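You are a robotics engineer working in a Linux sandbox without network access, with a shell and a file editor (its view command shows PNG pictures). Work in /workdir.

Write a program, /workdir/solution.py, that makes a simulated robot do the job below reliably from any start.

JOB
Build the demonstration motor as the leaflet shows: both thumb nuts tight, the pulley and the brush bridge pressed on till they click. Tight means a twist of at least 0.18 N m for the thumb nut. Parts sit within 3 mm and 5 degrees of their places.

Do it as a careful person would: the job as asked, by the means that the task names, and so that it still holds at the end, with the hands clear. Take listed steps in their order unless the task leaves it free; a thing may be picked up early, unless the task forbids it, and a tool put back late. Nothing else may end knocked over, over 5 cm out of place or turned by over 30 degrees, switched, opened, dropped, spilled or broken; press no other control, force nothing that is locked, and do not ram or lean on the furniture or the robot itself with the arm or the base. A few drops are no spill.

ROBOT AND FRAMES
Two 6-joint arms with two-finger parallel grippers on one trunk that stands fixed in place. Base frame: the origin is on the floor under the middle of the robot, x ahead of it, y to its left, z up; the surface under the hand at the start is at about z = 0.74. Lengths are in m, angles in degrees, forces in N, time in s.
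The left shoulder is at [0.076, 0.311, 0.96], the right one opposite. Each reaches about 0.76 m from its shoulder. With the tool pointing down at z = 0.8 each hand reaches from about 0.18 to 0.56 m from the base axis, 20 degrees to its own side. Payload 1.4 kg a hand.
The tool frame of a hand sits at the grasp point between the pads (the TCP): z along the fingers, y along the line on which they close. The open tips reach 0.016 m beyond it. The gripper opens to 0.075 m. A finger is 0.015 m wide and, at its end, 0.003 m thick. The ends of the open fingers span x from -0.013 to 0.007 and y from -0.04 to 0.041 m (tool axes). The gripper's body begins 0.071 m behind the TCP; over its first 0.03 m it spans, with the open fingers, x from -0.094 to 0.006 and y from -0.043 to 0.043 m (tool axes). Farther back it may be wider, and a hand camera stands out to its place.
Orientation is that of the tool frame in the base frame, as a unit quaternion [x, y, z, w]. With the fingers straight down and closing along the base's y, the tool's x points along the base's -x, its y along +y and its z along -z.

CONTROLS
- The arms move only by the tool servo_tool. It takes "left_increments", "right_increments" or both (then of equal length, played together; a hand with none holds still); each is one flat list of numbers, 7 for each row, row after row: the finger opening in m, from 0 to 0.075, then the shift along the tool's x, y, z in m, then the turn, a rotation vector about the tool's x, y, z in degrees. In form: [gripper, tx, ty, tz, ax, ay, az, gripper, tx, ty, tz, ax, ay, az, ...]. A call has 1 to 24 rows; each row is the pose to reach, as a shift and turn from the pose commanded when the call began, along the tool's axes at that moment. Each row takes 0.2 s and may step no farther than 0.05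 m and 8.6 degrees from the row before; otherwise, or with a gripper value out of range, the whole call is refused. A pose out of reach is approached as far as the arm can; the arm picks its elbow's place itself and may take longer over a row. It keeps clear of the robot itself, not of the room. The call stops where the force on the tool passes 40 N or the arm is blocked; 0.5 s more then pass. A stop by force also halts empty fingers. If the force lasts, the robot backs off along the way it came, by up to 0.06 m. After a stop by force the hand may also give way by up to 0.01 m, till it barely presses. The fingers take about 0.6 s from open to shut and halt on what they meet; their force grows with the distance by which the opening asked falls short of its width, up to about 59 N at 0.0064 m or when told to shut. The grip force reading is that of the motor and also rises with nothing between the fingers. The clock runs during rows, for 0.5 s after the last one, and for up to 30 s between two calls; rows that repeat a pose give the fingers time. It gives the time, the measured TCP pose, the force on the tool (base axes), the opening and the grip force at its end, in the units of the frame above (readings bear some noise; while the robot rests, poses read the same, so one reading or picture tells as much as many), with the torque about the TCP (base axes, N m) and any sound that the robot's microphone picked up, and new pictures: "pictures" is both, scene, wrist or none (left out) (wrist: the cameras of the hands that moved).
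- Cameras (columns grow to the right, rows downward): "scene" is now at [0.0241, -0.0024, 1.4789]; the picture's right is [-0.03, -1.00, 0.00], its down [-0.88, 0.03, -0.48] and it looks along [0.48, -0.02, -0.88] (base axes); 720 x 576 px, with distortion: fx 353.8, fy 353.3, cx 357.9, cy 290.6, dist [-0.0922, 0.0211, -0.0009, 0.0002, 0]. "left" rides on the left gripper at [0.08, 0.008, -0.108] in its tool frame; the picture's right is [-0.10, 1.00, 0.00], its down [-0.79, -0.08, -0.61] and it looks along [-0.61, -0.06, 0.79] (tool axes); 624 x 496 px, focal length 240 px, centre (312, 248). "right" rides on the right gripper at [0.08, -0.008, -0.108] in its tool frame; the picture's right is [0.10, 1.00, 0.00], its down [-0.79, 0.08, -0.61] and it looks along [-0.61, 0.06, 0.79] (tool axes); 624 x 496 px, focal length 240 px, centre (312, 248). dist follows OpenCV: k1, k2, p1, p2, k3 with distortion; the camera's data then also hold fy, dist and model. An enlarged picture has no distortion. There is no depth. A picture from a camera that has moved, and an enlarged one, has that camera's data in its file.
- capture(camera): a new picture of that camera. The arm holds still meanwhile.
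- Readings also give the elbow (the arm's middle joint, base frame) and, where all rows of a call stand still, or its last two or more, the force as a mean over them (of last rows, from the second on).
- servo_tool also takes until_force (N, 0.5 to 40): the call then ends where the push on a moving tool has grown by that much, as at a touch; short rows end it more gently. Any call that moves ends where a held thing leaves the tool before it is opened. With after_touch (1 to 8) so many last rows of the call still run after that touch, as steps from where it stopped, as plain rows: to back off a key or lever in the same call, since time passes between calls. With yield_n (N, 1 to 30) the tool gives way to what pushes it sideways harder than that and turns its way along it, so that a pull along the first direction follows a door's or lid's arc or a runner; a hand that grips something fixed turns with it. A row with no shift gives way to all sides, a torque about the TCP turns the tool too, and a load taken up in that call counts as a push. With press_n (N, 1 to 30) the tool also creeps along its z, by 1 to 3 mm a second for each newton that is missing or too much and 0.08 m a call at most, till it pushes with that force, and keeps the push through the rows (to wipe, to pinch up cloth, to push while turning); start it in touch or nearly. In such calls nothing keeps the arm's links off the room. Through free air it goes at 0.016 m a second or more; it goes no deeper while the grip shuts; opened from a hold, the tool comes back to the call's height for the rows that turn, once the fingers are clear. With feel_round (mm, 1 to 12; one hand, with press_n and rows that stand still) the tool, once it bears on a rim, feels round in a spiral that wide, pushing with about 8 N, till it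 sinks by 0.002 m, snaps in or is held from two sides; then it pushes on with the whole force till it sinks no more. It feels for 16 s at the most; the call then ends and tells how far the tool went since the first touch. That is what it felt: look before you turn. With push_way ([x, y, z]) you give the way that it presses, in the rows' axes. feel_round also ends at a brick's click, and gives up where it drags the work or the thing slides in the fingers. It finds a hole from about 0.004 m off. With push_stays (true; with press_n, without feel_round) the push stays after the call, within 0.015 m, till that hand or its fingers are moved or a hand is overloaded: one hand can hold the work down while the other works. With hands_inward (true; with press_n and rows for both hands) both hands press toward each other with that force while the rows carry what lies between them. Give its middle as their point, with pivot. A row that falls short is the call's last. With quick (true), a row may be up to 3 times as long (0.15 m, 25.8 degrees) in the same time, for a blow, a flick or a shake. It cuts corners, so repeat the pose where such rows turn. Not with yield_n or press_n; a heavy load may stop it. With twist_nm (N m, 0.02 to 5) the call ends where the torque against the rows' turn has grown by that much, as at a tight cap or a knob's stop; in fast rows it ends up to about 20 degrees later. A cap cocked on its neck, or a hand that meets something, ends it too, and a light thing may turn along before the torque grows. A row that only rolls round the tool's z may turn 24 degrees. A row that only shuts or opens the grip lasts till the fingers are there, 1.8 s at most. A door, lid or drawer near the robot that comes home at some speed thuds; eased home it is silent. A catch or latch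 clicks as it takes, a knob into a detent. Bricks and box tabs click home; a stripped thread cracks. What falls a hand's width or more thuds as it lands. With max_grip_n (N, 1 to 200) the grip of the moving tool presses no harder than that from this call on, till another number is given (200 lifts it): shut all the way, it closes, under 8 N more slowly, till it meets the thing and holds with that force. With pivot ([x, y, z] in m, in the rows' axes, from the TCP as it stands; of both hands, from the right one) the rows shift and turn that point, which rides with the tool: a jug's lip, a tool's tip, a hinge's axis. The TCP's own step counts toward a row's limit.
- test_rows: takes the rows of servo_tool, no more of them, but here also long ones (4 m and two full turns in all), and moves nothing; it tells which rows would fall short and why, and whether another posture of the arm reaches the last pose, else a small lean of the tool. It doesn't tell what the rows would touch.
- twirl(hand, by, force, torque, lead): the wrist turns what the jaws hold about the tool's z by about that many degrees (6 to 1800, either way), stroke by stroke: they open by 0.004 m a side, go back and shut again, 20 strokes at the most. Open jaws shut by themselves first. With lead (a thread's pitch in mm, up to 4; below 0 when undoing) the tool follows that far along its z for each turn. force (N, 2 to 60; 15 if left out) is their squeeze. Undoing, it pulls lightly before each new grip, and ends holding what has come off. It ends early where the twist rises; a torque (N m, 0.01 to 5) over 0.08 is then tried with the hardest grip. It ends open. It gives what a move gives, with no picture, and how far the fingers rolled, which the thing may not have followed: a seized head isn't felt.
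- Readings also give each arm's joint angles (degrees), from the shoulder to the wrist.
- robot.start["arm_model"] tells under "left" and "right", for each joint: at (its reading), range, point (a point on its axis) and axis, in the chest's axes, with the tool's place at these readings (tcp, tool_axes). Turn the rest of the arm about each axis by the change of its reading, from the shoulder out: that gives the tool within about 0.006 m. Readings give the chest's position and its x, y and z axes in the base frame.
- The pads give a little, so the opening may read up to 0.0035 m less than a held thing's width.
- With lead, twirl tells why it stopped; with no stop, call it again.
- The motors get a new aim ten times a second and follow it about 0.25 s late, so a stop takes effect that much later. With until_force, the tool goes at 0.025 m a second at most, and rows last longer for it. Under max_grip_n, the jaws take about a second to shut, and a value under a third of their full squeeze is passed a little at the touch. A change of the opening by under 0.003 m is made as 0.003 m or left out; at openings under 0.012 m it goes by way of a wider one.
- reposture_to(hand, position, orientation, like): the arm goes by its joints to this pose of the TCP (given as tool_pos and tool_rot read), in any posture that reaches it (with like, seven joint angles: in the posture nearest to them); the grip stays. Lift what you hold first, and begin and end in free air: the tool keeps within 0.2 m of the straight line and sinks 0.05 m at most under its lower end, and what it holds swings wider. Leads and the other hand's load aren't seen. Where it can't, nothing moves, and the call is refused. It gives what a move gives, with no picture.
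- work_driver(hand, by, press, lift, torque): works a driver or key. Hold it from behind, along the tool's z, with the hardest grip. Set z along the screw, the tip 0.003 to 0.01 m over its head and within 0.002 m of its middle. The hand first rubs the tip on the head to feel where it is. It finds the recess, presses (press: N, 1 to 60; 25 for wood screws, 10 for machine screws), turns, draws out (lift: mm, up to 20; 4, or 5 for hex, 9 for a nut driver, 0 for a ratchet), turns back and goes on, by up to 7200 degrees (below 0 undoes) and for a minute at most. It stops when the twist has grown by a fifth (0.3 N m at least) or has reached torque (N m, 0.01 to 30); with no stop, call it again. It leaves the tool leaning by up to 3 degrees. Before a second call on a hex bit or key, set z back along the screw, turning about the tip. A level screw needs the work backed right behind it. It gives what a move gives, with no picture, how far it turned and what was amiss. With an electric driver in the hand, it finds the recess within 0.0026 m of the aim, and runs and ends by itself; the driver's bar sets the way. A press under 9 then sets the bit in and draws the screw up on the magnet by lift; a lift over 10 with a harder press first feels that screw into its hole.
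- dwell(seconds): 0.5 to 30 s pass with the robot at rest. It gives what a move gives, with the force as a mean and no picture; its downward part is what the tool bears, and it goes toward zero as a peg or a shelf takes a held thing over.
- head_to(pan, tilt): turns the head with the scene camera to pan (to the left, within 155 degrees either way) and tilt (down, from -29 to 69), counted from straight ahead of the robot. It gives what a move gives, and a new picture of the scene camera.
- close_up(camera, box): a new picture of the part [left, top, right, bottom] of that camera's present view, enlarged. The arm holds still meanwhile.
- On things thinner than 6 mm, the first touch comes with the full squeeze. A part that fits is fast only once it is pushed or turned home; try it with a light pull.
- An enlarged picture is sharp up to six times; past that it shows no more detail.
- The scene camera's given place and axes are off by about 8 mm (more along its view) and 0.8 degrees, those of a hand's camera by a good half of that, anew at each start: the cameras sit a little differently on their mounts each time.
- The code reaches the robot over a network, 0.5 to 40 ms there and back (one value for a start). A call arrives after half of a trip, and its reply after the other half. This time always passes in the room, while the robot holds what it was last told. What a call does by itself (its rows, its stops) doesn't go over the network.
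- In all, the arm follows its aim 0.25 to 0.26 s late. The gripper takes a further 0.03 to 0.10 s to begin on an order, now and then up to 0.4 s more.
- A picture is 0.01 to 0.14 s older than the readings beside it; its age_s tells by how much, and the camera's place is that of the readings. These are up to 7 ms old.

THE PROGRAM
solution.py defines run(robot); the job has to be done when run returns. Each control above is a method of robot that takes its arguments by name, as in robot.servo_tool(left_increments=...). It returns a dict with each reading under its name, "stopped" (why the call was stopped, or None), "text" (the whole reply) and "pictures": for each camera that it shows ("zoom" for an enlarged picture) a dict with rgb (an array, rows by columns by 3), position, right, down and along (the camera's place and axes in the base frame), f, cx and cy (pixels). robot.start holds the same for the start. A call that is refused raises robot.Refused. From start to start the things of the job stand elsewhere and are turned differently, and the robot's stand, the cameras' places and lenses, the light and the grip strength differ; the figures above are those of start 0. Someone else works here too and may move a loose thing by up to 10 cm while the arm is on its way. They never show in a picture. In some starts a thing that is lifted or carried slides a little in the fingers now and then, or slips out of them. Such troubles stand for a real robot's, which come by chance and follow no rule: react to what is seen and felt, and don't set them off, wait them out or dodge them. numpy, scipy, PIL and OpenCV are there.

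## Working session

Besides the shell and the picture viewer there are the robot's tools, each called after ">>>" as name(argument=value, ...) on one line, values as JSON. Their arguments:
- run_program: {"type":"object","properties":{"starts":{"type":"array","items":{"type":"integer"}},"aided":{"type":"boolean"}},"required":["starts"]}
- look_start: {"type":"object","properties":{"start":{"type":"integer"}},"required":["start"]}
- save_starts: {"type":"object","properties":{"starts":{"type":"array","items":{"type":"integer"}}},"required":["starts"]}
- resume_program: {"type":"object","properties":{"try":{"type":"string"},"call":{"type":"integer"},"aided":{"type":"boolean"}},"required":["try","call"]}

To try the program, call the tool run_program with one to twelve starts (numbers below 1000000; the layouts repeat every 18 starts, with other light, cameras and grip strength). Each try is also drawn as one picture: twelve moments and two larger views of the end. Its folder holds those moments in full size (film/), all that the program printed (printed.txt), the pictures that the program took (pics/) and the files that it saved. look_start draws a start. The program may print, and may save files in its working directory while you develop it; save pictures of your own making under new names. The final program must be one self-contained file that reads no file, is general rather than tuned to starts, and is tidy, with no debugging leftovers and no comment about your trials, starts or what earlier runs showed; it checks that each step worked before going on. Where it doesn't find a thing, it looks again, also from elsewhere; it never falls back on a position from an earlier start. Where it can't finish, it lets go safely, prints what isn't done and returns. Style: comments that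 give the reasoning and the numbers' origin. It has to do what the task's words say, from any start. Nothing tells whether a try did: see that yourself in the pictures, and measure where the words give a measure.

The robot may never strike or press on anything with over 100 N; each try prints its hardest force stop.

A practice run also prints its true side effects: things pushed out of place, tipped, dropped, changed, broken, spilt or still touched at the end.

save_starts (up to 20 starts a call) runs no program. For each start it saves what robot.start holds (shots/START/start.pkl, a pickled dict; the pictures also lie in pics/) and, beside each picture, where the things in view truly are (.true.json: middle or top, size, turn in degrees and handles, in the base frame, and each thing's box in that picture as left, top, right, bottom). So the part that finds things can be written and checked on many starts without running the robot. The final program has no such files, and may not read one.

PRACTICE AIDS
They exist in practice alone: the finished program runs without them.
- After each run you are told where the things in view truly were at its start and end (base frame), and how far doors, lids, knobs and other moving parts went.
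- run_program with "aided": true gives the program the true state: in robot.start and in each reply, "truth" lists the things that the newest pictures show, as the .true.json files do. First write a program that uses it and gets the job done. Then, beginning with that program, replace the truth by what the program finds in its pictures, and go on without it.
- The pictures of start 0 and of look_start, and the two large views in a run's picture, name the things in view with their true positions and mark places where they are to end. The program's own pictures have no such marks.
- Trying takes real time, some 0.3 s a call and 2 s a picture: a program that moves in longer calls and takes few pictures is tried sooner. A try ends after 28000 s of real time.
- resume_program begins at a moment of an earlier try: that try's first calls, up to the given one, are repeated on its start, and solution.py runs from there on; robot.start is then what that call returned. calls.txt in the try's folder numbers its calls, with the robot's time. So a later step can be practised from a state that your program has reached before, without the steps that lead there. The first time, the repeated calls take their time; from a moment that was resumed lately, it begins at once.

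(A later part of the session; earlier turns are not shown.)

```bash
cd /workdir && ls && wc -l src/*.py exp/*.py && cat mk.sh && cat src/a_kin.py src/b_model.py
```

```text
exp
mk.sh
pics
runs
shots
solution.py
src
start0
   143 src/a_kin.py
   112 src/b_model.py
   181 src/c_parts.py
   243 src/d_vision.py
   270 src/e_world.py
   250 src/f_arm.py
   146 src/g_cell.py
   130 src/h_grasp.py
   149 src/i_job.py
    19 exp/an10.py
     8 exp/an11.py
    16 exp/an12.py
     6 exp/an13.py
    11 exp/an3.py
    14 exp/an4.py
    19 exp/an5.py
    32 exp/an6.py
    29 exp/an7.py
    33 exp/an8.py
     7 exp/an9.py
     4 exp/an9b.py
    31 exp/col.py
    22 exp/det.py
    83 exp/dev.py
    26 exp/e1.py
    20 exp/e10.py
    29 exp/e2.py
    20 exp/e3.py
    14 exp/e4.py
    16 exp/e5.py
    12 exp/e6.py
    30 exp/e7.py
    19 exp/e8.py
     7 exp/e9.py
    13 exp/g1.py
    28 exp/g2.py
    33 exp/g3.py
    14 exp/g4.py
    34 exp/g5.py
     9 exp/g6.py
    39 exp/g7.py
    10 exp/g8.py
    58 exp/h.py
    41 exp/k.py
    16 exp/lab.py
    19 exp/lay.py
    10 exp/mont.py
    13 exp/plot.py
    14 exp/t_kin.py
    38 exp/x.py
  2540 total
#!/bin/bash
cat /workdir/src/*.py /workdir/exp/k.py "$@" > /workdir/solution.py && python3 -c "import ast;ast.parse(open('/workdir/solution.py').read())"
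import functools
import itertools
import math

import cv2
import numpy as np
from scipy.optimize import least_squares
from scipy.spatial import ConvexHull
from scipy.spatial.transform import Rotation

MM = 0.001
UP = np.array([0.0, 0.0, 1.0])


# ---------------------------------------------------------------- poses

def pose(p=(0, 0, 0), R=None):
    T = np.eye(4)
    T[:3, 3] = p
    if R is not None:
        T[:3, :3] = R
    return T


def rot(axis, deg):
    c, s = math.cos(math.radians(deg)), math.sin(math.radians(deg))
    i, j = {'x': (1, 2), 'y': (2, 0), 'z': (0, 1)}[axis]
    T = np.eye(4)
    T[i, i], T[i, j], T[j, i], T[j, j] = c, -s, s, c
    return T


def inv(T):
    return pose(-T[:3, :3].T @ T[:3, 3], T[:3, :3].T)


def apply(T, P):
    return np.asarray(P) @ T[:3, :3].T + T[:3, 3]


def rotvec(R):
    return Rotation.from_matrix(R[:3, :3]).as_rotvec()


def turn(v):
    return cv2.Rodrigues(np.asarray(v, float))[0]


def unit(v):
    return np.asarray(v, float) / np.linalg.norm(v)


def wrap(deg, period=360.0):
    return (deg + period / 2) % period - period / 2


def gap(A, B):
    """Distance (m) and angle (degrees) between two poses."""
    c = (np.sum(A[:3, :3] * B[:3, :3]) - 1) / 2
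    return float(np.linalg.norm(A[:3, 3] - B[:3, 3])), math.degrees(math.acos(min(1.0, max(-1.0, c))))


def blend(A, B, t):
    return pose(A[:3, 3] + t * (B[:3, 3] - A[:3, 3]), A[:3, :3] @ turn(t * rotvec(A[:3, :3].T @ B[:3, :3])))


def shifted(T, d):
    return pose(T[:3, 3] + d, T[:3, :3])


def level(v, to=UP):
    """The smallest rotation that turns the direction v up (or to another direction)."""
    axis = np.cross(v, to)
    angle = math.atan2(np.linalg.norm(axis), np.dot(v, to))
    if np.linalg.norm(axis) < 1e-9:
        axis = np.cross(v, (0.6, 0.8, 0.0))
    return turn(unit(axis) * angle)


def yaw_of(T):
    return math.degrees(math.atan2(T[1, 0], T[0, 0]))


DOWN = rot('y', 180)        # fingers straight down, closing along the base's y


# ---------------------------------------------------------------- kinematics
# Link lengths are those of robot.start["arm_model"] at a square posture. Joint angles are
# kept in the right arm's signs; the left arm reads joints 1, 5 and 6 the other way round.

SHOULDER_Z, SHOULDER_R, UPPER_ARM, WRIST = 0.96, 0.02, 0.264, 0.074
FOREARM, FOREARM_BEND = math.hypot(0.245, 0.06), math.degrees(math.atan2(0.06, 0.245))
TCP_FROM_WRIST = np.array([0.044, 0.0, 0.1663])
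Q_LOW = np.array([-148.0, -88, 2, -88, 2, -118])
Q_HIGH = np.array([148.0, 118, 175, 88, 178, 118])
SIDE = {'left': 1, 'right': -1}


def joints_read(hand, reading):
    q = np.delete(np.array(reading[hand + '_joint angles'], float), 2)
    return q if hand == 'right' else np.array([-q[0], q[1], q[2], q[3], 180 - q[4], -q[5]])


def links(hand, q):
    """Frames at the shoulder, the elbow, the wrist's pitch joint, its middle and the TCP."""
    shoulder = pose((0.06, 0.3 * SIDE[hand], SHOULDER_Z)) @ rot('z', q[0]) @ pose((SHOULDER_R, 0, 0)) @ rot('y', q[1])
    elbow = shoulder @ pose((0, 0, UPPER_ARM)) @ rot('y', q[2] - 90)
    pitch = elbow @ pose((0.245, 0, 0.06)) @ rot('y', q[3] - 90)
    wrist = pitch @ pose((0, 0, -WRIST)) @ rot('x', 90 - q[4])
    return shoulder, elbow, pitch, wrist, wrist @ rot('z', -q[5]) @ DOWN @ pose(TCP_FROM_WRIST)


def fk(hand, q):
    return links(hand, q)[-1]


def ik(hand, T):
    """Elbow-up joint angles for a TCP pose, or None where the arm is too short."""
    w = T[:3, 3] - T[:3, :3] @ TCP_FROM_WRIST - (0.06, 0.3 * SIDE[hand], SHOULDER_Z)
    q1 = math.atan2(w[1], w[0])
    out, side = np.array([math.cos(q1), math.sin(q1), 0]), np.array([-math.sin(q1), math.cos(q1), 0])
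    z = T[:3, 2]
    pitch = math.atan2(-z[2], z @ out)
    r = math.hypot(w[0], w[1]) - SHOULDER_R - WRIST * math.cos(pitch)
    h = w[2] + WRIST * math.sin(pitch)
    c = (r * r + h * h - UPPER_ARM ** 2 - FOREARM ** 2) / (2 * UPPER_ARM * FOREARM)
    if abs(c) > 1:
        return None
    bend = math.acos(c)
    q2 = math.degrees(math.atan2(r, h) - math.atan2(FOREARM * math.sin(bend), UPPER_ARM + FOREARM * c))
    q3 = math.degrees(bend) + FOREARM_BEND
    q4 = wrap(math.degrees(pitch) + 90 - q2 - q3)
    q5 = 90 - math.degrees(math.asin(max(-1.0, min(1.0, z @ side))))
    x0 = -math.sin(pitch) * out - math.cos(pitch) * UP
    q6 = math.degrees(math.atan2(np.cross(x0, T[:3, 0]) @ z, x0 @ T[:3, 0]))
    return np.array([math.degrees(q1), q2, q3, q4, q5, q6])


def slack(q):
    """Degrees left to the nearest joint limit; a nearly straight elbow counts as one."""
    if q is None:
        return -90.0
    return float(min(np.min(q - Q_LOW), np.min(Q_HIGH - q), q[2] - FOREARM_BEND - 12))


# ---------------------------------------------------------------- shapes

class Shape:
    """A thing as points along its edges (to fit it to pictures) and convex solids (to tell
    what hides or touches what). Sizes are given in mm and kept in m."""

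    def __init__(self, step=2.0):
        self.step, self.rows, self.solids = step, [], []

    def edge(self, a, b, n1, n2, sharp=True, bevel=0.0, step=None):
        """A straight edge between two faces. One that isn't sharp shows only as an outline."""
        a, b = np.array(a, float), np.array(b, float)
        length = np.linalg.norm(b - a)
        n = max(1, int(length / (step or self.step) + 0.5))
        for t in (np.arange(n) + 0.5) / n:
            self.rows.append(np.r_[(a + t * (b - a)) * MM, (b - a) / length, n1, n2, sharp, bevel * MM])

    def solid(self, corners):
        V = np.array(corners, float) * MM
        planes = np.unique(ConvexHull(V).equations.round(7), axis=0)
        self.solids.append((planes, V))

    def block(self, x0, x1, y0, y1, z0, z1):
        self.solid([(x, y, z) for x in (x0, x1) for y in (y0, y1) for z in (z0, z1)])

    def prism(self, outline, lo, hi, axis=2, bevel=0.0, ends=(0, 1), step=None):
        """Edges of a counter-clockwise outline drawn out along an axis."""
        def at(p, h):
            return np.roll([p[0], p[1], h], axis - 2)
        pts = np.array(outline, float)
        sides = [at(unit((q[1] - p[1], p[0] - q[0])), 0) for p, q in zip(pts, np.roll(pts, -1, 0))]
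        for i, (p, q) in enumerate(zip(pts, np.roll(pts, -1, 0))):
            for k in ends:
                self.edge(at(p, (lo, hi)[k]), at(q, (lo, hi)[k]), sides[i], at((0, 0), 2 * k - 1), True, bevel, step)
            sharp = sides[i] @ sides[i - 1] < 0.8
            self.edge(at(p, lo), at(p, hi), sides[i], sides[i - 1], sharp, bevel * sharp, step)

    def box(self, x0, x1, y0, y1, z0, z1, **how):
        self.prism([(x0, y0), (x1, y0), (x1, y1), (x0, y1)], z0, z1, **how)
        self.block(x0, x1, y0, y1, z0, z1)

    def cylinder(self, r, lo, hi, centre=(0, 0), axis=2, n=20, ends=(0, 1), step=None):
        self.prism(circle(r, n) + centre, lo, hi, axis, ends=ends, step=step)
        self.solid([np.roll([*p, h], axis - 2) for p in circle(r, min(n, 10)) + centre for h in (lo, hi)])

    def ring(self, r, h, facing, centre=(0, 0), axis=2):
        """The rim of a hole in a flat face."""
        pts = [np.roll([*p, h], axis - 2) for p in circle(r, 12) * 1.035 + centre]
        normal = np.roll([0, 0, facing], axis - 2)
        for p, q in zip(pts, pts[1:] + pts[:1]):
            self.edge(p, q, normal, normal, step=99)

    def done(self):
        A = np.array(self.rows).reshape(-1, 14)
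        self.P, self.D, self.N1, self.N2 = A[:, 0:3], A[:, 3:6], A[:, 6:9], A[:, 9:12]
        self.sharp, self.bevel = A[:, 12] > 0, A[:, 13]
        self.corners = np.vstack([V for _, V in self.solids])
        spread = np.random.default_rng(0).uniform(self.corners.min(0), self.corners.max(0), (2000, 3))
        self.filling = spread[depth_in(self, spread) > 0.0008][:60]
        self.low, self.high = self.corners.min(0), self.corners.max(0)
        seams = np.vstack([np.linspace(V[i], V[j], 2 + int(np.linalg.norm(V[i] - V[j]) / 0.006)) for _, V in self.solids
                           for face in ConvexHull(V).simplices for i, j in zip(face, np.roll(face, 1))])
        seams = seams[np.unique(np.rint(seams / 0.004), axis=0, return_index=True)[1]]
        self.skin = np.vstack([self.corners, seams[depth_in(self, seams) < 0.0005]])
        self.sides = {}
        del self.rows
        return self

    def exposed(self, way):
        """Which edge points the shape itself leaves in sight from about this direction."""
        key = tuple(np.rint(4 * way).astype(int))
        if key not in self.sides:
            self.sides[key] = ~hidden(unit(key), self.P, [(self, np.eye(4))])
        return self.sides[key]


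def circle(r, n):
    a = np.arange(n) * 2 * np.pi / n
    return r * np.c_[np.cos(a), np.sin(a)]


def depth_in(shape, P):
    """How deep (m) points lie in a shape; outside, about their distance from it, below 0."""
    return -np.min([(P @ planes[:, :3].T + planes[:, 3]).max(1) for planes, _ in shape.solids], axis=0)


def hidden(eye, P, things, margin=0.0004):
    """Which points lie behind a solid of the (shape, pose) pairs, seen from the eye."""
    out = np.zeros(len(P), bool)
    for shape, T in things:
        back = inv(T)
        o, Q = apply(back, eye), apply(back, P)
        for planes, _ in shape.solids:
            start = (planes[:, :3] @ o + planes[:, 3] + margin)[:, None]
            rate = planes[:, :3] @ (Q - o).T
            rate[np.abs(rate) < 1e-12] = 1e-12
            t = -start / rate
            out |= np.where(rate < 0, t, 0).max(0) < np.where(rate > 0, t, 1).min(0)
    return out


def clearance(A, B, far=0.03):
    """The gap (m) between two (shape, pose) pairs, up to far; below 0 where they overlap."""
    least = far
    for (a, S), (b, T) in ((A, B), (B, A)):
        P = apply(inv(T) @ S, a.skin)
        P = P[np.all((P > b.low - far) & (P < b.high + far), axis=1)]
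        if len(P):
            least = min(least, -depth_in(b, P).max())
    return least
```

```bash
cd /workdir && cat src/c_parts.py src/d_vision.py
```

```text
# ---------------------------------------------------------------- the kit and the hand
# All sizes in mm, measured by fitting these shapes to enlarged pictures. The base's frame lies
# on its plate: x toward the pulley's end, y toward the blue pocket and the threaded studs.

TABLE, BOARD, PLATE = 0.74, 0.746, 0.758        # heights of the three surfaces (m)
POST_X, ROD_Y, ROD_TOP, STUD_TOP = 70, 16, 64, 73
PIN_X, PIN_Y, PIN_TOP = -41, 19, 13.5
POCKET_X, POCKET_Y, POCKET_TOP = 12, 36, 12.2
AXIS_Z = 50.4                                   # the shaft in the posts' slots


def make_base():
    s = Shape(3)
    s.box(-125, 125, -65, 65, -14.7, 0, bevel=1.5, step=6)
    s.block(-120, 120, -60, 60, -18, -14)
    for x in (-POST_X, POST_X):
        for y, top in ((-ROD_Y, ROD_TOP), (ROD_Y, STUD_TOP)):
            s.cylinder(2.9, 3, top - 1.5, (x, y), ends=())
            s.ring(1.75, top, 1, (x, y))
    for y in (-PIN_Y, PIN_Y):
        s.cylinder(1.9, 1, PIN_TOP - 2, (PIN_X, y), ends=())
    for y in (-POCKET_Y, POCKET_Y):
        x0, x1, y0, y1 = POCKET_X - 29.4, POCKET_X + 29.4, y - 14.4, y + 14.4
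        s.prism([(x0, y0), (x1, y0), (x1, y1), (x0, y1)], 0, POCKET_TOP)
        s.prism([(x0 + 3.8, y0 + 3.8), (x0 + 3.8, y1 - 3.8), (x1 - 3.8, y1 - 3.8), (x1 - 3.8, y0 + 3.8)], 0, 8, ends=(0,))
        for wall in ((x0, x1, y0, y0 + 3.8), (x0, x1, y1 - 3.8, y1), (x0, x0 + 3.8, y0, y1), (x1 - 3.8, x1, y0, y1)):
            s.block(*wall, 0, POCKET_TOP - 0.8)
    for x in (-108, -90):                       # the two terminals
        s.cylinder(6.1, 0, 4, (x, -48), n=12)
        s.cylinder(4.5, 4, 12.2, (x, -48), n=12, ends=(1,))
    return s.done()


def make_post():
    s = Shape(2)
    s.prism([(-26, 0), (26, 0), (26, 54), (5.5, 54), (3.4, 51.5), (3.4, 47.4), (-3.4, 47.4), (-3.4, 51.5),
             (-5.5, 54), (-26, 54)], -9, 9, axis=0)
    s.block(-9, 9, -26, 26, 0, 47.4)
    for k in (-1, 1):
        s.solid([(x, k * y, z) for x in (-9, 9) for y, z in ((26, 0), (26, 54), (5.5, 54), (3.4, 51.5), (3.4, 0))])
        s.ring(3.5, 54, 1, (0, k * ROD_Y))
        s.ring(3.5, 0, -1, (0, k * ROD_Y))
    return s.done()


def make_bar():
    s = Shape(2)
    s.box(-9, 9, -26, 26, 0, 12, bevel=0.5)
    for y in (-ROD_Y, ROD_Y):
        s.ring(3.5, 12, 1, (0, y))
        s.ring(3.5, 0, -1, (0, y))
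    return s.done()


def make_magnet():
    s = Shape(2.5)
    s.box(-25, 25, -10, 10, 0, 70, bevel=1.0)
    return s.done()


def make_nut():
    s = Shape(2)
    s.cylinder(12.8, 3, 15, n=28)
    s.cylinder(8, 0, 3, ends=(0,))
    s.ring(3.2, 15, 1)
    return s.done()


def make_pulley():
    s = Shape(2)
    s.cylinder(17, 0, 4.9, n=32)
    s.cylinder(13.3, 4.9, 10.1, ends=())
    s.cylinder(17, 10.1, 15, n=32)
    s.ring(3.2, 15, 1)
    s.ring(3.2, 0, -1)
    return s.done()


def make_armature():
    """Along z, from the commutator's end to the pulley's; 0 is midway between the spacers."""
    s = Shape(2)
    for r, lo, hi, ends in ((2.9, -85, -60.8, (0,)), (5.9, -60.8, -52.6, (0,)), (6.85, -52.6, -30.3, (0, 1)),
                            (2.9, -30.3, -22, ()), (5.9, 46, 60.8, (1,)), (2.9, 60.8, 81.7, ()),
                            (4.9, 81.7, 86.7, (0, 1)), (2.9, 86.7, 100, (1,))):
        s.cylinder(r, lo, hi, ends=ends)
    s.cylinder(22.2, -13.2, 37.3, n=36)
    s.solid([(*p, z) for z, r in ((-22, 10), (-17, 19), (41, 19), (46, 10)) for p in circle(r, 10)])
    return s.done()


def make_cradle():
    """The two wooden rests, in the frame of an armature that lies with its x down."""
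    s = Shape(6)
    for z in (-70, 70):
        s.box(-3, 30, -20, 20, z - 7, z + 7)
    return s.done()


def make_bridge():
    s = Shape(2.5)
    s.prism([(-26, 0), (-12, 0), (-12, 66.5), (12, 66.5), (12, 0), (26, 0), (26, 80), (-26, 80)], -8, 8, axis=0)
    s.block(-8, 8, -26, 26, 66.5, 80)
    for k in (-1, 1):
        s.block(-8, 8, k * 12, k * 26, 0, 68)
        s.block(-4, 4, k * 7, k * 12, 45, 56)       # the brushes
        s.ring(2.4, 0, -1, (0, k * PIN_Y))
    return s.done()


@functools.lru_cache(maxsize=None)
def make_hand(half, camera=True):
    """The hand in the tool's frame, each finger half (mm) from the middle: they are thin plates
    with a straight edge on the camera's side and a slanting one on the other."""
    s = Shape(1.5)
    cuts = [(16, -4.9, 0, 2.7), (-10.7, -25.4, 0, 7.6), (-45, -60, 4.6, 20.8)]    # z, back x, inner y, outer y
    for side in (-1, 1):
        rims = [np.array([(7, half + y0, z), (7, half + y1, z), (x, half + y1, z), (x, half + y0, z)]) * (1, side, 1)
                for z, x, y0, y1 in cuts]
        for A, B in zip(rims, rims[1:]):
            s.solid(np.vstack([A, B]))
            faces = [unit(np.cross(A[(i + 1) % 4] - A[i], B[i] - A[i])) for i in range(4)]
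            faces = [n * np.sign(n @ (a - A.mean(0))) for n, a in zip(faces, A)]
            for i in range(4):
                s.edge(A[i], B[i], faces[i], faces[i - 1], sharp=False)
                if A is rims[0]:
                    s.edge(A[i], A[(i + 1) % 4], faces[i], (0, 0, 1), sharp=False, step=1)
        s.solid([(x, side * (half + y), z) for z, back, out in ((-45, -60, 21), (-56, -90, 29), (-68, -90, 29))
                 for x in (8, back) for y in (0, out)])
    s.block(-94, 9, -45, 45, -84, -58)
    s.block(-76, -12, -32, 32, -160, -84)
    if camera:
        s.solid([(x, y, z) for y in (-30, 30) for x, z in ((-12, -100), (64, -118), (98, -91), (114, -112), (80, -145), (-12, -145))])
    return s.done()


class Kind:
    """A kind of thing. paint tells its colour from the tones (see tones). round: it may stand
    turned any way about its z. flips: it looks the same upside down. tilts: the angles between
    its z and the vertical at which it may be found."""

    def __init__(self, name, shape, paint, round=False, flips=False, tilts=None):
        self.name, self.shape, self.paint, self.round, self.flips = name, shape, paint, round, flips
        self.low, self.high = shape.low, shape.high
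        self.middle, self.size = (self.low + self.high) / 2, self.high - self.low
        self.radius = np.linalg.norm(shape.corners - self.middle, axis=1).max()
        ups = [(math.sin(t) * math.cos(a), math.sin(t) * math.sin(a), math.cos(t))
               for t in np.radians(tilts or range(0, 91 if flips else 181, 15))
               for a in ([0] if round else np.linspace(-np.pi / 2, np.pi / 2, 1 + 2 * int(6 * math.sin(t) + 0.5)))]
        self.attitudes = np.array([rot('z', yaw)[:3, :3] @ level(up) for up in ups
                                   for yaw in range(0, 1 if round and abs(up[2]) > 0.999 else 360, 4 if tilts else 10)])


# The colour limits lie between the clusters that the kit's paints form in the tones.
BASE = Kind('base', make_base(), lambda r, b, v: (abs(r) < 0.12) & (abs(b) < 0.12) & (v > -0.5), tilts=(0,))
POST = Kind('post', make_post(), lambda r, b, v: (v < -0.8) & (r < 0.15) & (abs(b) < 0.3))
BAR = Kind('bar', make_bar(), lambda r, b, v: (abs(r + 0.02) < 0.06) & (abs(b - 0.07) < 0.05) & (v > -0.6) | (v > 0.3) & (b > -0.1),
           flips=True)
NUT = Kind('nut', make_nut(), lambda r, b, v: (b < -0.55) & (r < 0.4) | (v > 0.3) & (b < -0.15), round=True)
PULLEY = Kind('pulley', make_pulley(), lambda r, b, v: (b < -0.8) & (abs(r - 0.22) < 0.15) & (v > -0.5), round=True, flips=True)
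ARMATURE = Kind('armature', make_armature(), lambda r, b, v: (r > 0.3) & (b < -0.5) & (r > -0.42 * b) | (v < -0.6) & (b < 0.15) & (r > -0.1),
                round=True, tilts=(80, 90, 100))
RED = Kind('red magnet', make_magnet(), lambda r, b, v: (r > 0.65) & (b > -0.3), flips=True)
BLUE = Kind('blue magnet', make_magnet(), lambda r, b, v: (r < -0.28) & (b > 0.4), flips=True)
BRIDGE = Kind('bridge', make_bridge(), lambda r, b, v: (abs(r - 0.47) < 0.14) & (abs(b + 0.33) < 0.15) & (v < -0.3))
CRADLE = make_cradle()
for kind, mass in ((POST, 0.06), (BAR, 0.03), (NUT, 0.03), (PULLEY, 0.03), (ARMATURE, 0.25), (RED, 0.2), (BLUE, 0.2), (BRIDGE, 0.05)):
    kind.mass = mass


def is_table(r, b, v):
    return (abs(r + 0.2) < 0.07) & (abs(b - 0.21) < 0.07) & (v > -0.9)


def is_green_board(r, b, v):
    return (abs(r + 0.37) < 0.07) & (abs(b + 0.13) < 0.07) & (v > -0.9)


def is_cream_board(r, b, v):
    return (abs(r - 0.01) < 0.06) & (abs(b + 0.04) < 0.06) & (v > -0.6)


# ---------------------------------------------------------------- fitting shapes to pictures

def camera_of(picture):
    u, _, vt = np.linalg.svd(np.array([picture['right'], picture['down'], picture['along']]).T)
    return pose(picture['position'], u @ vt)


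class View:
    """An undistorted picture with its camera's pose."""

    def __init__(self, picture, T=None, white=None):
        self.picture, self.rgb, self.white = picture, np.asarray(picture['rgb']), white
        self.f, self.c = picture['f'], np.array([picture['cx'], picture['cy']]) - 0.5
        self.T = camera_of(picture) if T is None else T
        self.eye = self.T[:3, 3]
        self.size = np.array(self.rgb.shape[1::-1])
        self.blurred = {}

    def project(self, P):
        X = (np.asarray(P) - self.eye) @ self.T[:3, :3]
        return self.c + self.f * X[..., :2] / np.maximum(X[..., 2:], 1e-4)

    def ray(self, uv):
        uv = np.asarray(uv, float)
        return np.concatenate([(uv - self.c) / self.f, np.ones_like(uv[..., :1])], -1) @ self.T[:3, :3].T

    def on_level(self, uv, z):
        d = self.ray(uv)
        return self.eye + d * (z - self.eye[2]) / d[..., 2:]

    def inside(self, uv, border=4):
        return np.all((uv > border) & (uv < self.size - 1 - border), axis=-1)

    def around(self, P, half, grain):
        """The picture within half (m) of a point, redrawn at grain (m) to the pixel."""
        zoom = (P - self.eye) @ self.T[:3, 2] / (self.f * grain)
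        n = int(2 * half / grain)
        shift = n / 2 - zoom * self.project(P)
        source = self.rgb if zoom > 0.75 else self.smooth(0.4 / zoom)
        rgb = cv2.warpAffine(source, np.c_[zoom * np.eye(2), shift], (n, n), borderMode=cv2.BORDER_REPLICATE)
        cx, cy = zoom * self.c + shift + 0.5
        return View({'rgb': rgb, 'f': self.f * zoom, 'cx': cx, 'cy': cy}, self.T, self.white)

    def tones(self):
        if 'tones' not in self.blurred:
            self.blurred['tones'] = tones(self.smooth(1), np.float32(self.white))
        return self.blurred['tones']

    def smooth(self, sigma):
        sigma = round(sigma * 2) / 2
        if sigma not in self.blurred:
            self.blurred[sigma] = cv2.GaussianBlur(self.rgb.astype(np.float32), (0, 0), sigma)
        return self.blurred[sigma]


def outline(shape, T, eye):
    """Points and directions (base frame) of the edges that face the eye, and their indices."""
    to_eye = apply(inv(T), eye) - shape.P
    to_eye /= np.linalg.norm(to_eye, axis=1, keepdims=True)
    a, b = (shape.N1 * to_eye).sum(1), (shape.N2 * to_eye).sum(1)
    keep = np.flatnonzero(np.where(shape.sharp, np.maximum(a, b) > 0.06, a * b < 0))
    P, D, both = shape.P[keep], shape.D[keep], shape.N1[keep] + shape.N2[keep]
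    # A rounded edge shows where the sight line grazes it, or else at the middle of its arc.
    graze = np.cross(D, to_eye[keep])
    graze *= np.sign((graze * both).sum(1, keepdims=True))
    out = np.where((a * b < 0)[keep, None], graze, both)
    P = P + shape.bevel[keep, None] * (out / (np.linalg.norm(out, axis=1, keepdims=True) + 1e-9) - both)
    return apply(T, P), D @ T[:3, :3].T, keep


def normals(view, P, D):
    uv = view.project(P)
    t = view.project(P + 1e-4 * D) - uv
    t /= np.linalg.norm(t, axis=-1, keepdims=True) + 1e-12
    return uv, np.stack([-t[..., 1], t[..., 0]], -1)


def in_sight(shape, T, view, others=()):
    """The edge points that the picture can show: places, pixels, normals and indices."""
    P, D, index = outline(shape, T, view.eye)
    uv, n = normals(view, P, D)
    ok = view.inside(uv)
    ok[ok] = ~hidden(view.eye, apply(T, shape.P[index[ok]]), [(shape, T), *others])
    return P[ok], uv[ok], n[ok], index[ok]


def steps_across(view, uv, n, reach):
    """Up to three steps in tone along each normal: their offsets (px) and how sure each is."""
    pitch = max(1.0, reach / 12)
    s = np.arange(-int(reach / pitch) - 2, int(reach / pitch) + 3) * pitch
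    t = np.c_[n[:, 1], -n[:, 0]]
    image, profile = view.smooth(max(1.0, 0.7 * pitch)), 0
    for k in (-3, -1, 1, 3):
        grid = (uv[:, None] + s[:, None] * n[:, None] + k * math.sqrt(pitch) * t[:, None]).astype(np.float32)
        profile = profile + cv2.remap(image, grid, None, cv2.INTER_LINEAR, borderMode=cv2.BORDER_REPLICATE) / 4
    g = np.linalg.norm(profile[:, 2:] - profile[:, :-2], axis=2) / 2
    left, mid, right = g[:, :-2], g[:, 1:-1], g[:, 2:]
    peak = np.where((mid > left) & (mid >= right), mid, 0)
    where = s[2:-2] + pitch * 0.5 * (left - right) / np.minimum(left - 2 * mid + right, -1e-9) * (peak > 0)
    peak = peak / (profile[:, 2:-2].mean(2) + 24)       # as contrast, so dim light changes nothing
    best = np.argsort(-peak, axis=1)[:, :3]
    peak = np.take_along_axis(peak, best, 1)
    return np.take_along_axis(where, best, 1), peak ** 3 / (peak ** 3 + 0.028 ** 3)


class Fit:
    """A fitted pose; support is the share of the edge points in sight that found a step."""

    def __init__(self, T, support=0.0, count=0, info=None):
        self.T, self.support, self.count, self.info = T, support, count, info


def fit(shape, T, views, others=(), reach=0.004, prior=None, stop=0.7):
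    """Moves the pose till the shape's edges lie on steps in the pictures, from a wide search
    (reach, m) down to a narrow one. others: (shape, pose) pairs that may hide it.
    prior: (pose, 6 standard deviations: m along, then degrees about the base's axes)."""
    middle = shape.corners.mean(0)
    T0, spread = prior or (T, (0.02, 0.02, 0.02, 20, 20, 20))
    stiff = 1 / (np.array(spread) * np.r_[1, 1, 1, [np.pi / 180] * 3]) ** 2
    scale = [v.f / max(np.linalg.norm(apply(T, middle) - v.eye), 0.05) for v in views]
    width, last = reach, False
    while not last:
        last = width * max(scale) <= 4.5 * stop
        seen = []
        for view, px in zip(views, scale):
            P, uv, n, _ = in_sight(shape, T, view, others)
            if len(P) > 3:
                r = max(width * px, 3.0)
                seen.append((view, apply(inv(T), P), uv, n, *steps_across(view, uv, n, r), r))
        if not seen:
            return Fit(T)
        for shrink in (0.5, 0.4, 0.3, 0.25):
            c = apply(T, middle)
            H = np.diag(stiff)
            g = stiff * np.r_[apply(T0, middle) - c, rotvec(T0[:3, :3] @ T[:3, :3].T)]
            found = count = 0
            for view, local, uv, n, offset, sure, r in seen:
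                P = apply(T, local)
                X = (P - view.eye) @ view.T[:3, :3]
                miss = offset - ((view.project(P) - uv) * n).sum(1, keepdims=True)
                sigma = max(r * shrink, stop)
                w = sure * np.exp(-0.5 * (miss / sigma) ** 2)
                w /= w.sum(1, keepdims=True) + 0.15
                d = (np.c_[n, -(n * X[:, :2]).sum(1) / X[:, 2]] * (view.f / X[:, 2:])) @ view.T[:3, :3].T
                J = np.c_[d, np.cross(P - c, d)]
                # Neighbouring points err together, so each counts as a fraction of a measurement.
                H += 0.2 / sigma ** 2 * (J.T * w.sum(1)) @ J
                g += 0.2 / sigma ** 2 * J.T @ (w * miss).sum(1)
                found += (sure * np.exp(-0.5 * (miss / (2 * stop)) ** 2)).max(1).sum()
                count += len(P)
            x = np.linalg.solve(H, g)
            T = pose(c + x[:3], turn(x[3:])) @ pose(-c) @ T
        width *= 0.55
    return Fit(T, found / count, count, H)


def edge_maps(view):
    """For each of 8 directions, how surely a step across it lies within a pixel or two."""
    image = view.smooth(0.5)
    gx, gy = (cv2.Sobel(image, -1, i, 1 - i, scale=1 / 8) / (image.mean(2, keepdims=True) + 24) for i in (1, 0))
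    a, b = (gx * gx - gy * gy).sum(2), (2 * gx * gy).sum(2)
    maps = []
    for t in np.arange(8) * np.pi / 4:
        g = np.maximum(a * math.cos(t) + b * math.sin(t) - 0.6 * np.hypot(a, b), 0) / 0.4
        maps.append(cv2.GaussianBlur(cv2.dilate(g / (g + 0.05 ** 2), np.ones((2, 2))), (0, 0), 0.9))
    return np.array(maps, np.float32)


def tones(rgb, white):
    """Logarithms of red over green, of blue over green and of brightness, all against the white
    of the base's plate, so that the light's colour and strength drop out."""
    A = np.log((rgb / white + 0.03) / 1.03)
    return A[..., 0] - A[..., 1], A[..., 2] - A[..., 1], A.max(-1)


def covered(view, things):
    """The pixels that the solids of these (shape, pose) pairs cover."""
    mask = np.zeros(view.size[::-1], np.uint8)
    for shape, T in things:
        for _, corners in shape.solids:
            uv = np.clip(view.project(apply(T, corners)), -9000, 9000)
            cv2.fillConvexPoly(mask, cv2.convexHull(np.rint(uv).astype(np.int32)), 1)
    return mask


def search(kind, attitudes, view, centre, reach, others=(), keep=4):
    """The likeliest poses of a thing whose middle shows within reach (m) of centre. Every
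    attitude is slid over the picture and scored by the steps under its edges and the colour
    within it; what the others hide counts neither way."""
    shape, grain = kind.shape, max(0.0008, kind.radius / 50)
    n = int(reach / grain / 2) + 1
    v = view.around(centre, 1.4 * kind.radius + (2 * n + 4) * grain, grain)
    painted = kind.paint(*v.tones()).astype(np.float32)
    maps = np.concatenate([edge_maps(v), cv2.GaussianBlur(painted, (0, 0), 1)[None]])
    maps[:, (covered(v, others) > 0) & (painted == 0)] = 0.3
    slides = np.lib.stride_tricks.sliding_window_view(maps, (4 * n + 1, 4 * n + 1), axis=(1, 2))[..., ::2, ::2]

    def cells(P):
        uv = v.project(centre + (P - kind.middle) @ attitudes.transpose(0, 2, 1))
        return uv, np.clip(np.rint(uv - 2 * n).astype(int), 0, slides.shape[1] - 1)
    some = np.random.default_rng(0).permutation(len(shape.P))[:max(160, 100000 // len(attitudes))]
    to_eye = unit(v.eye - centre) @ attitudes
    a, b = to_eye @ shape.N1[some].T, to_eye @ shape.N2[some].T
    shown = np.where(shape.sharp[some], np.maximum(a, b) > 0.1, a * b < 0)
    weight = np.where(a * b < 0, 1.0, 0.5).astype(np.float32)      # outlines show better than folds
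    uv, cell = cells(shape.P[some])
    t = cells(shape.P[some] + 1e-4 * shape.D[some])[0] - uv
    way = np.rint(np.arctan2(t[..., 0], -t[..., 1]) * 8 / np.pi).astype(int) % 8
    within = cells(shape.filling[:25])[1]
    found = []
    for i in range(len(attitudes)):
        k = shown[i] & shape.exposed(to_eye[i])[some]
        score = weight[i, k] @ slides[way[i, k], cell[i, k, 1], cell[i, k, 0]].reshape(-1, (2 * n + 1) ** 2)
        score *= 0.3 + slides[8, within[i, :, 1], within[i, :, 0]].sum(0).ravel() / 25
        row, col = divmod(score.argmax(), 2 * n + 1)
        found.append((score.max() / (weight[i, k].sum() + 1) ** 0.8, i, 2 * (col - n), 2 * (row - n)))
    poses = []
    for _, i, du, dv in sorted(found, reverse=True)[:40 * keep]:
        T = pose(v.on_level(v.project(centre) + (du, dv), centre[2]), attitudes[i]) @ pose(-kind.middle)
        if all(apart(kind, T, other) > 0.25 * kind.radius for other in poses):
            poses.append(T)
            if len(poses) == keep:
                break
    return poses


def apart(kind, A, B):
    """How far (m) two poses of a part lie apart, not counting the turns that don't show."""
    if kind.round:
        ends = kind.middle + np.outer((-1, 1), UP) * kind.radius
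        a, b = apply(A, ends), apply(B, ends)
        return min(np.linalg.norm(a - c, axis=1).max() for c in (b, b[::-1])[:1 + kind.flips])
    a = apply(A, kind.shape.corners)
    return min(np.linalg.norm(a - apply(B @ S, kind.shape.corners), axis=1).max()
               for S in twins(kind)[:1 if kind is BASE else 4])


def twins(kind):
    """The half turns after which a part looks as before."""
    axes = 'zxy' if kind.flips else 'z'
    return [np.eye(4)] + [pose(kind.middle) @ rot(axis, 180) @ pose(-kind.middle) for axis in axes]
```

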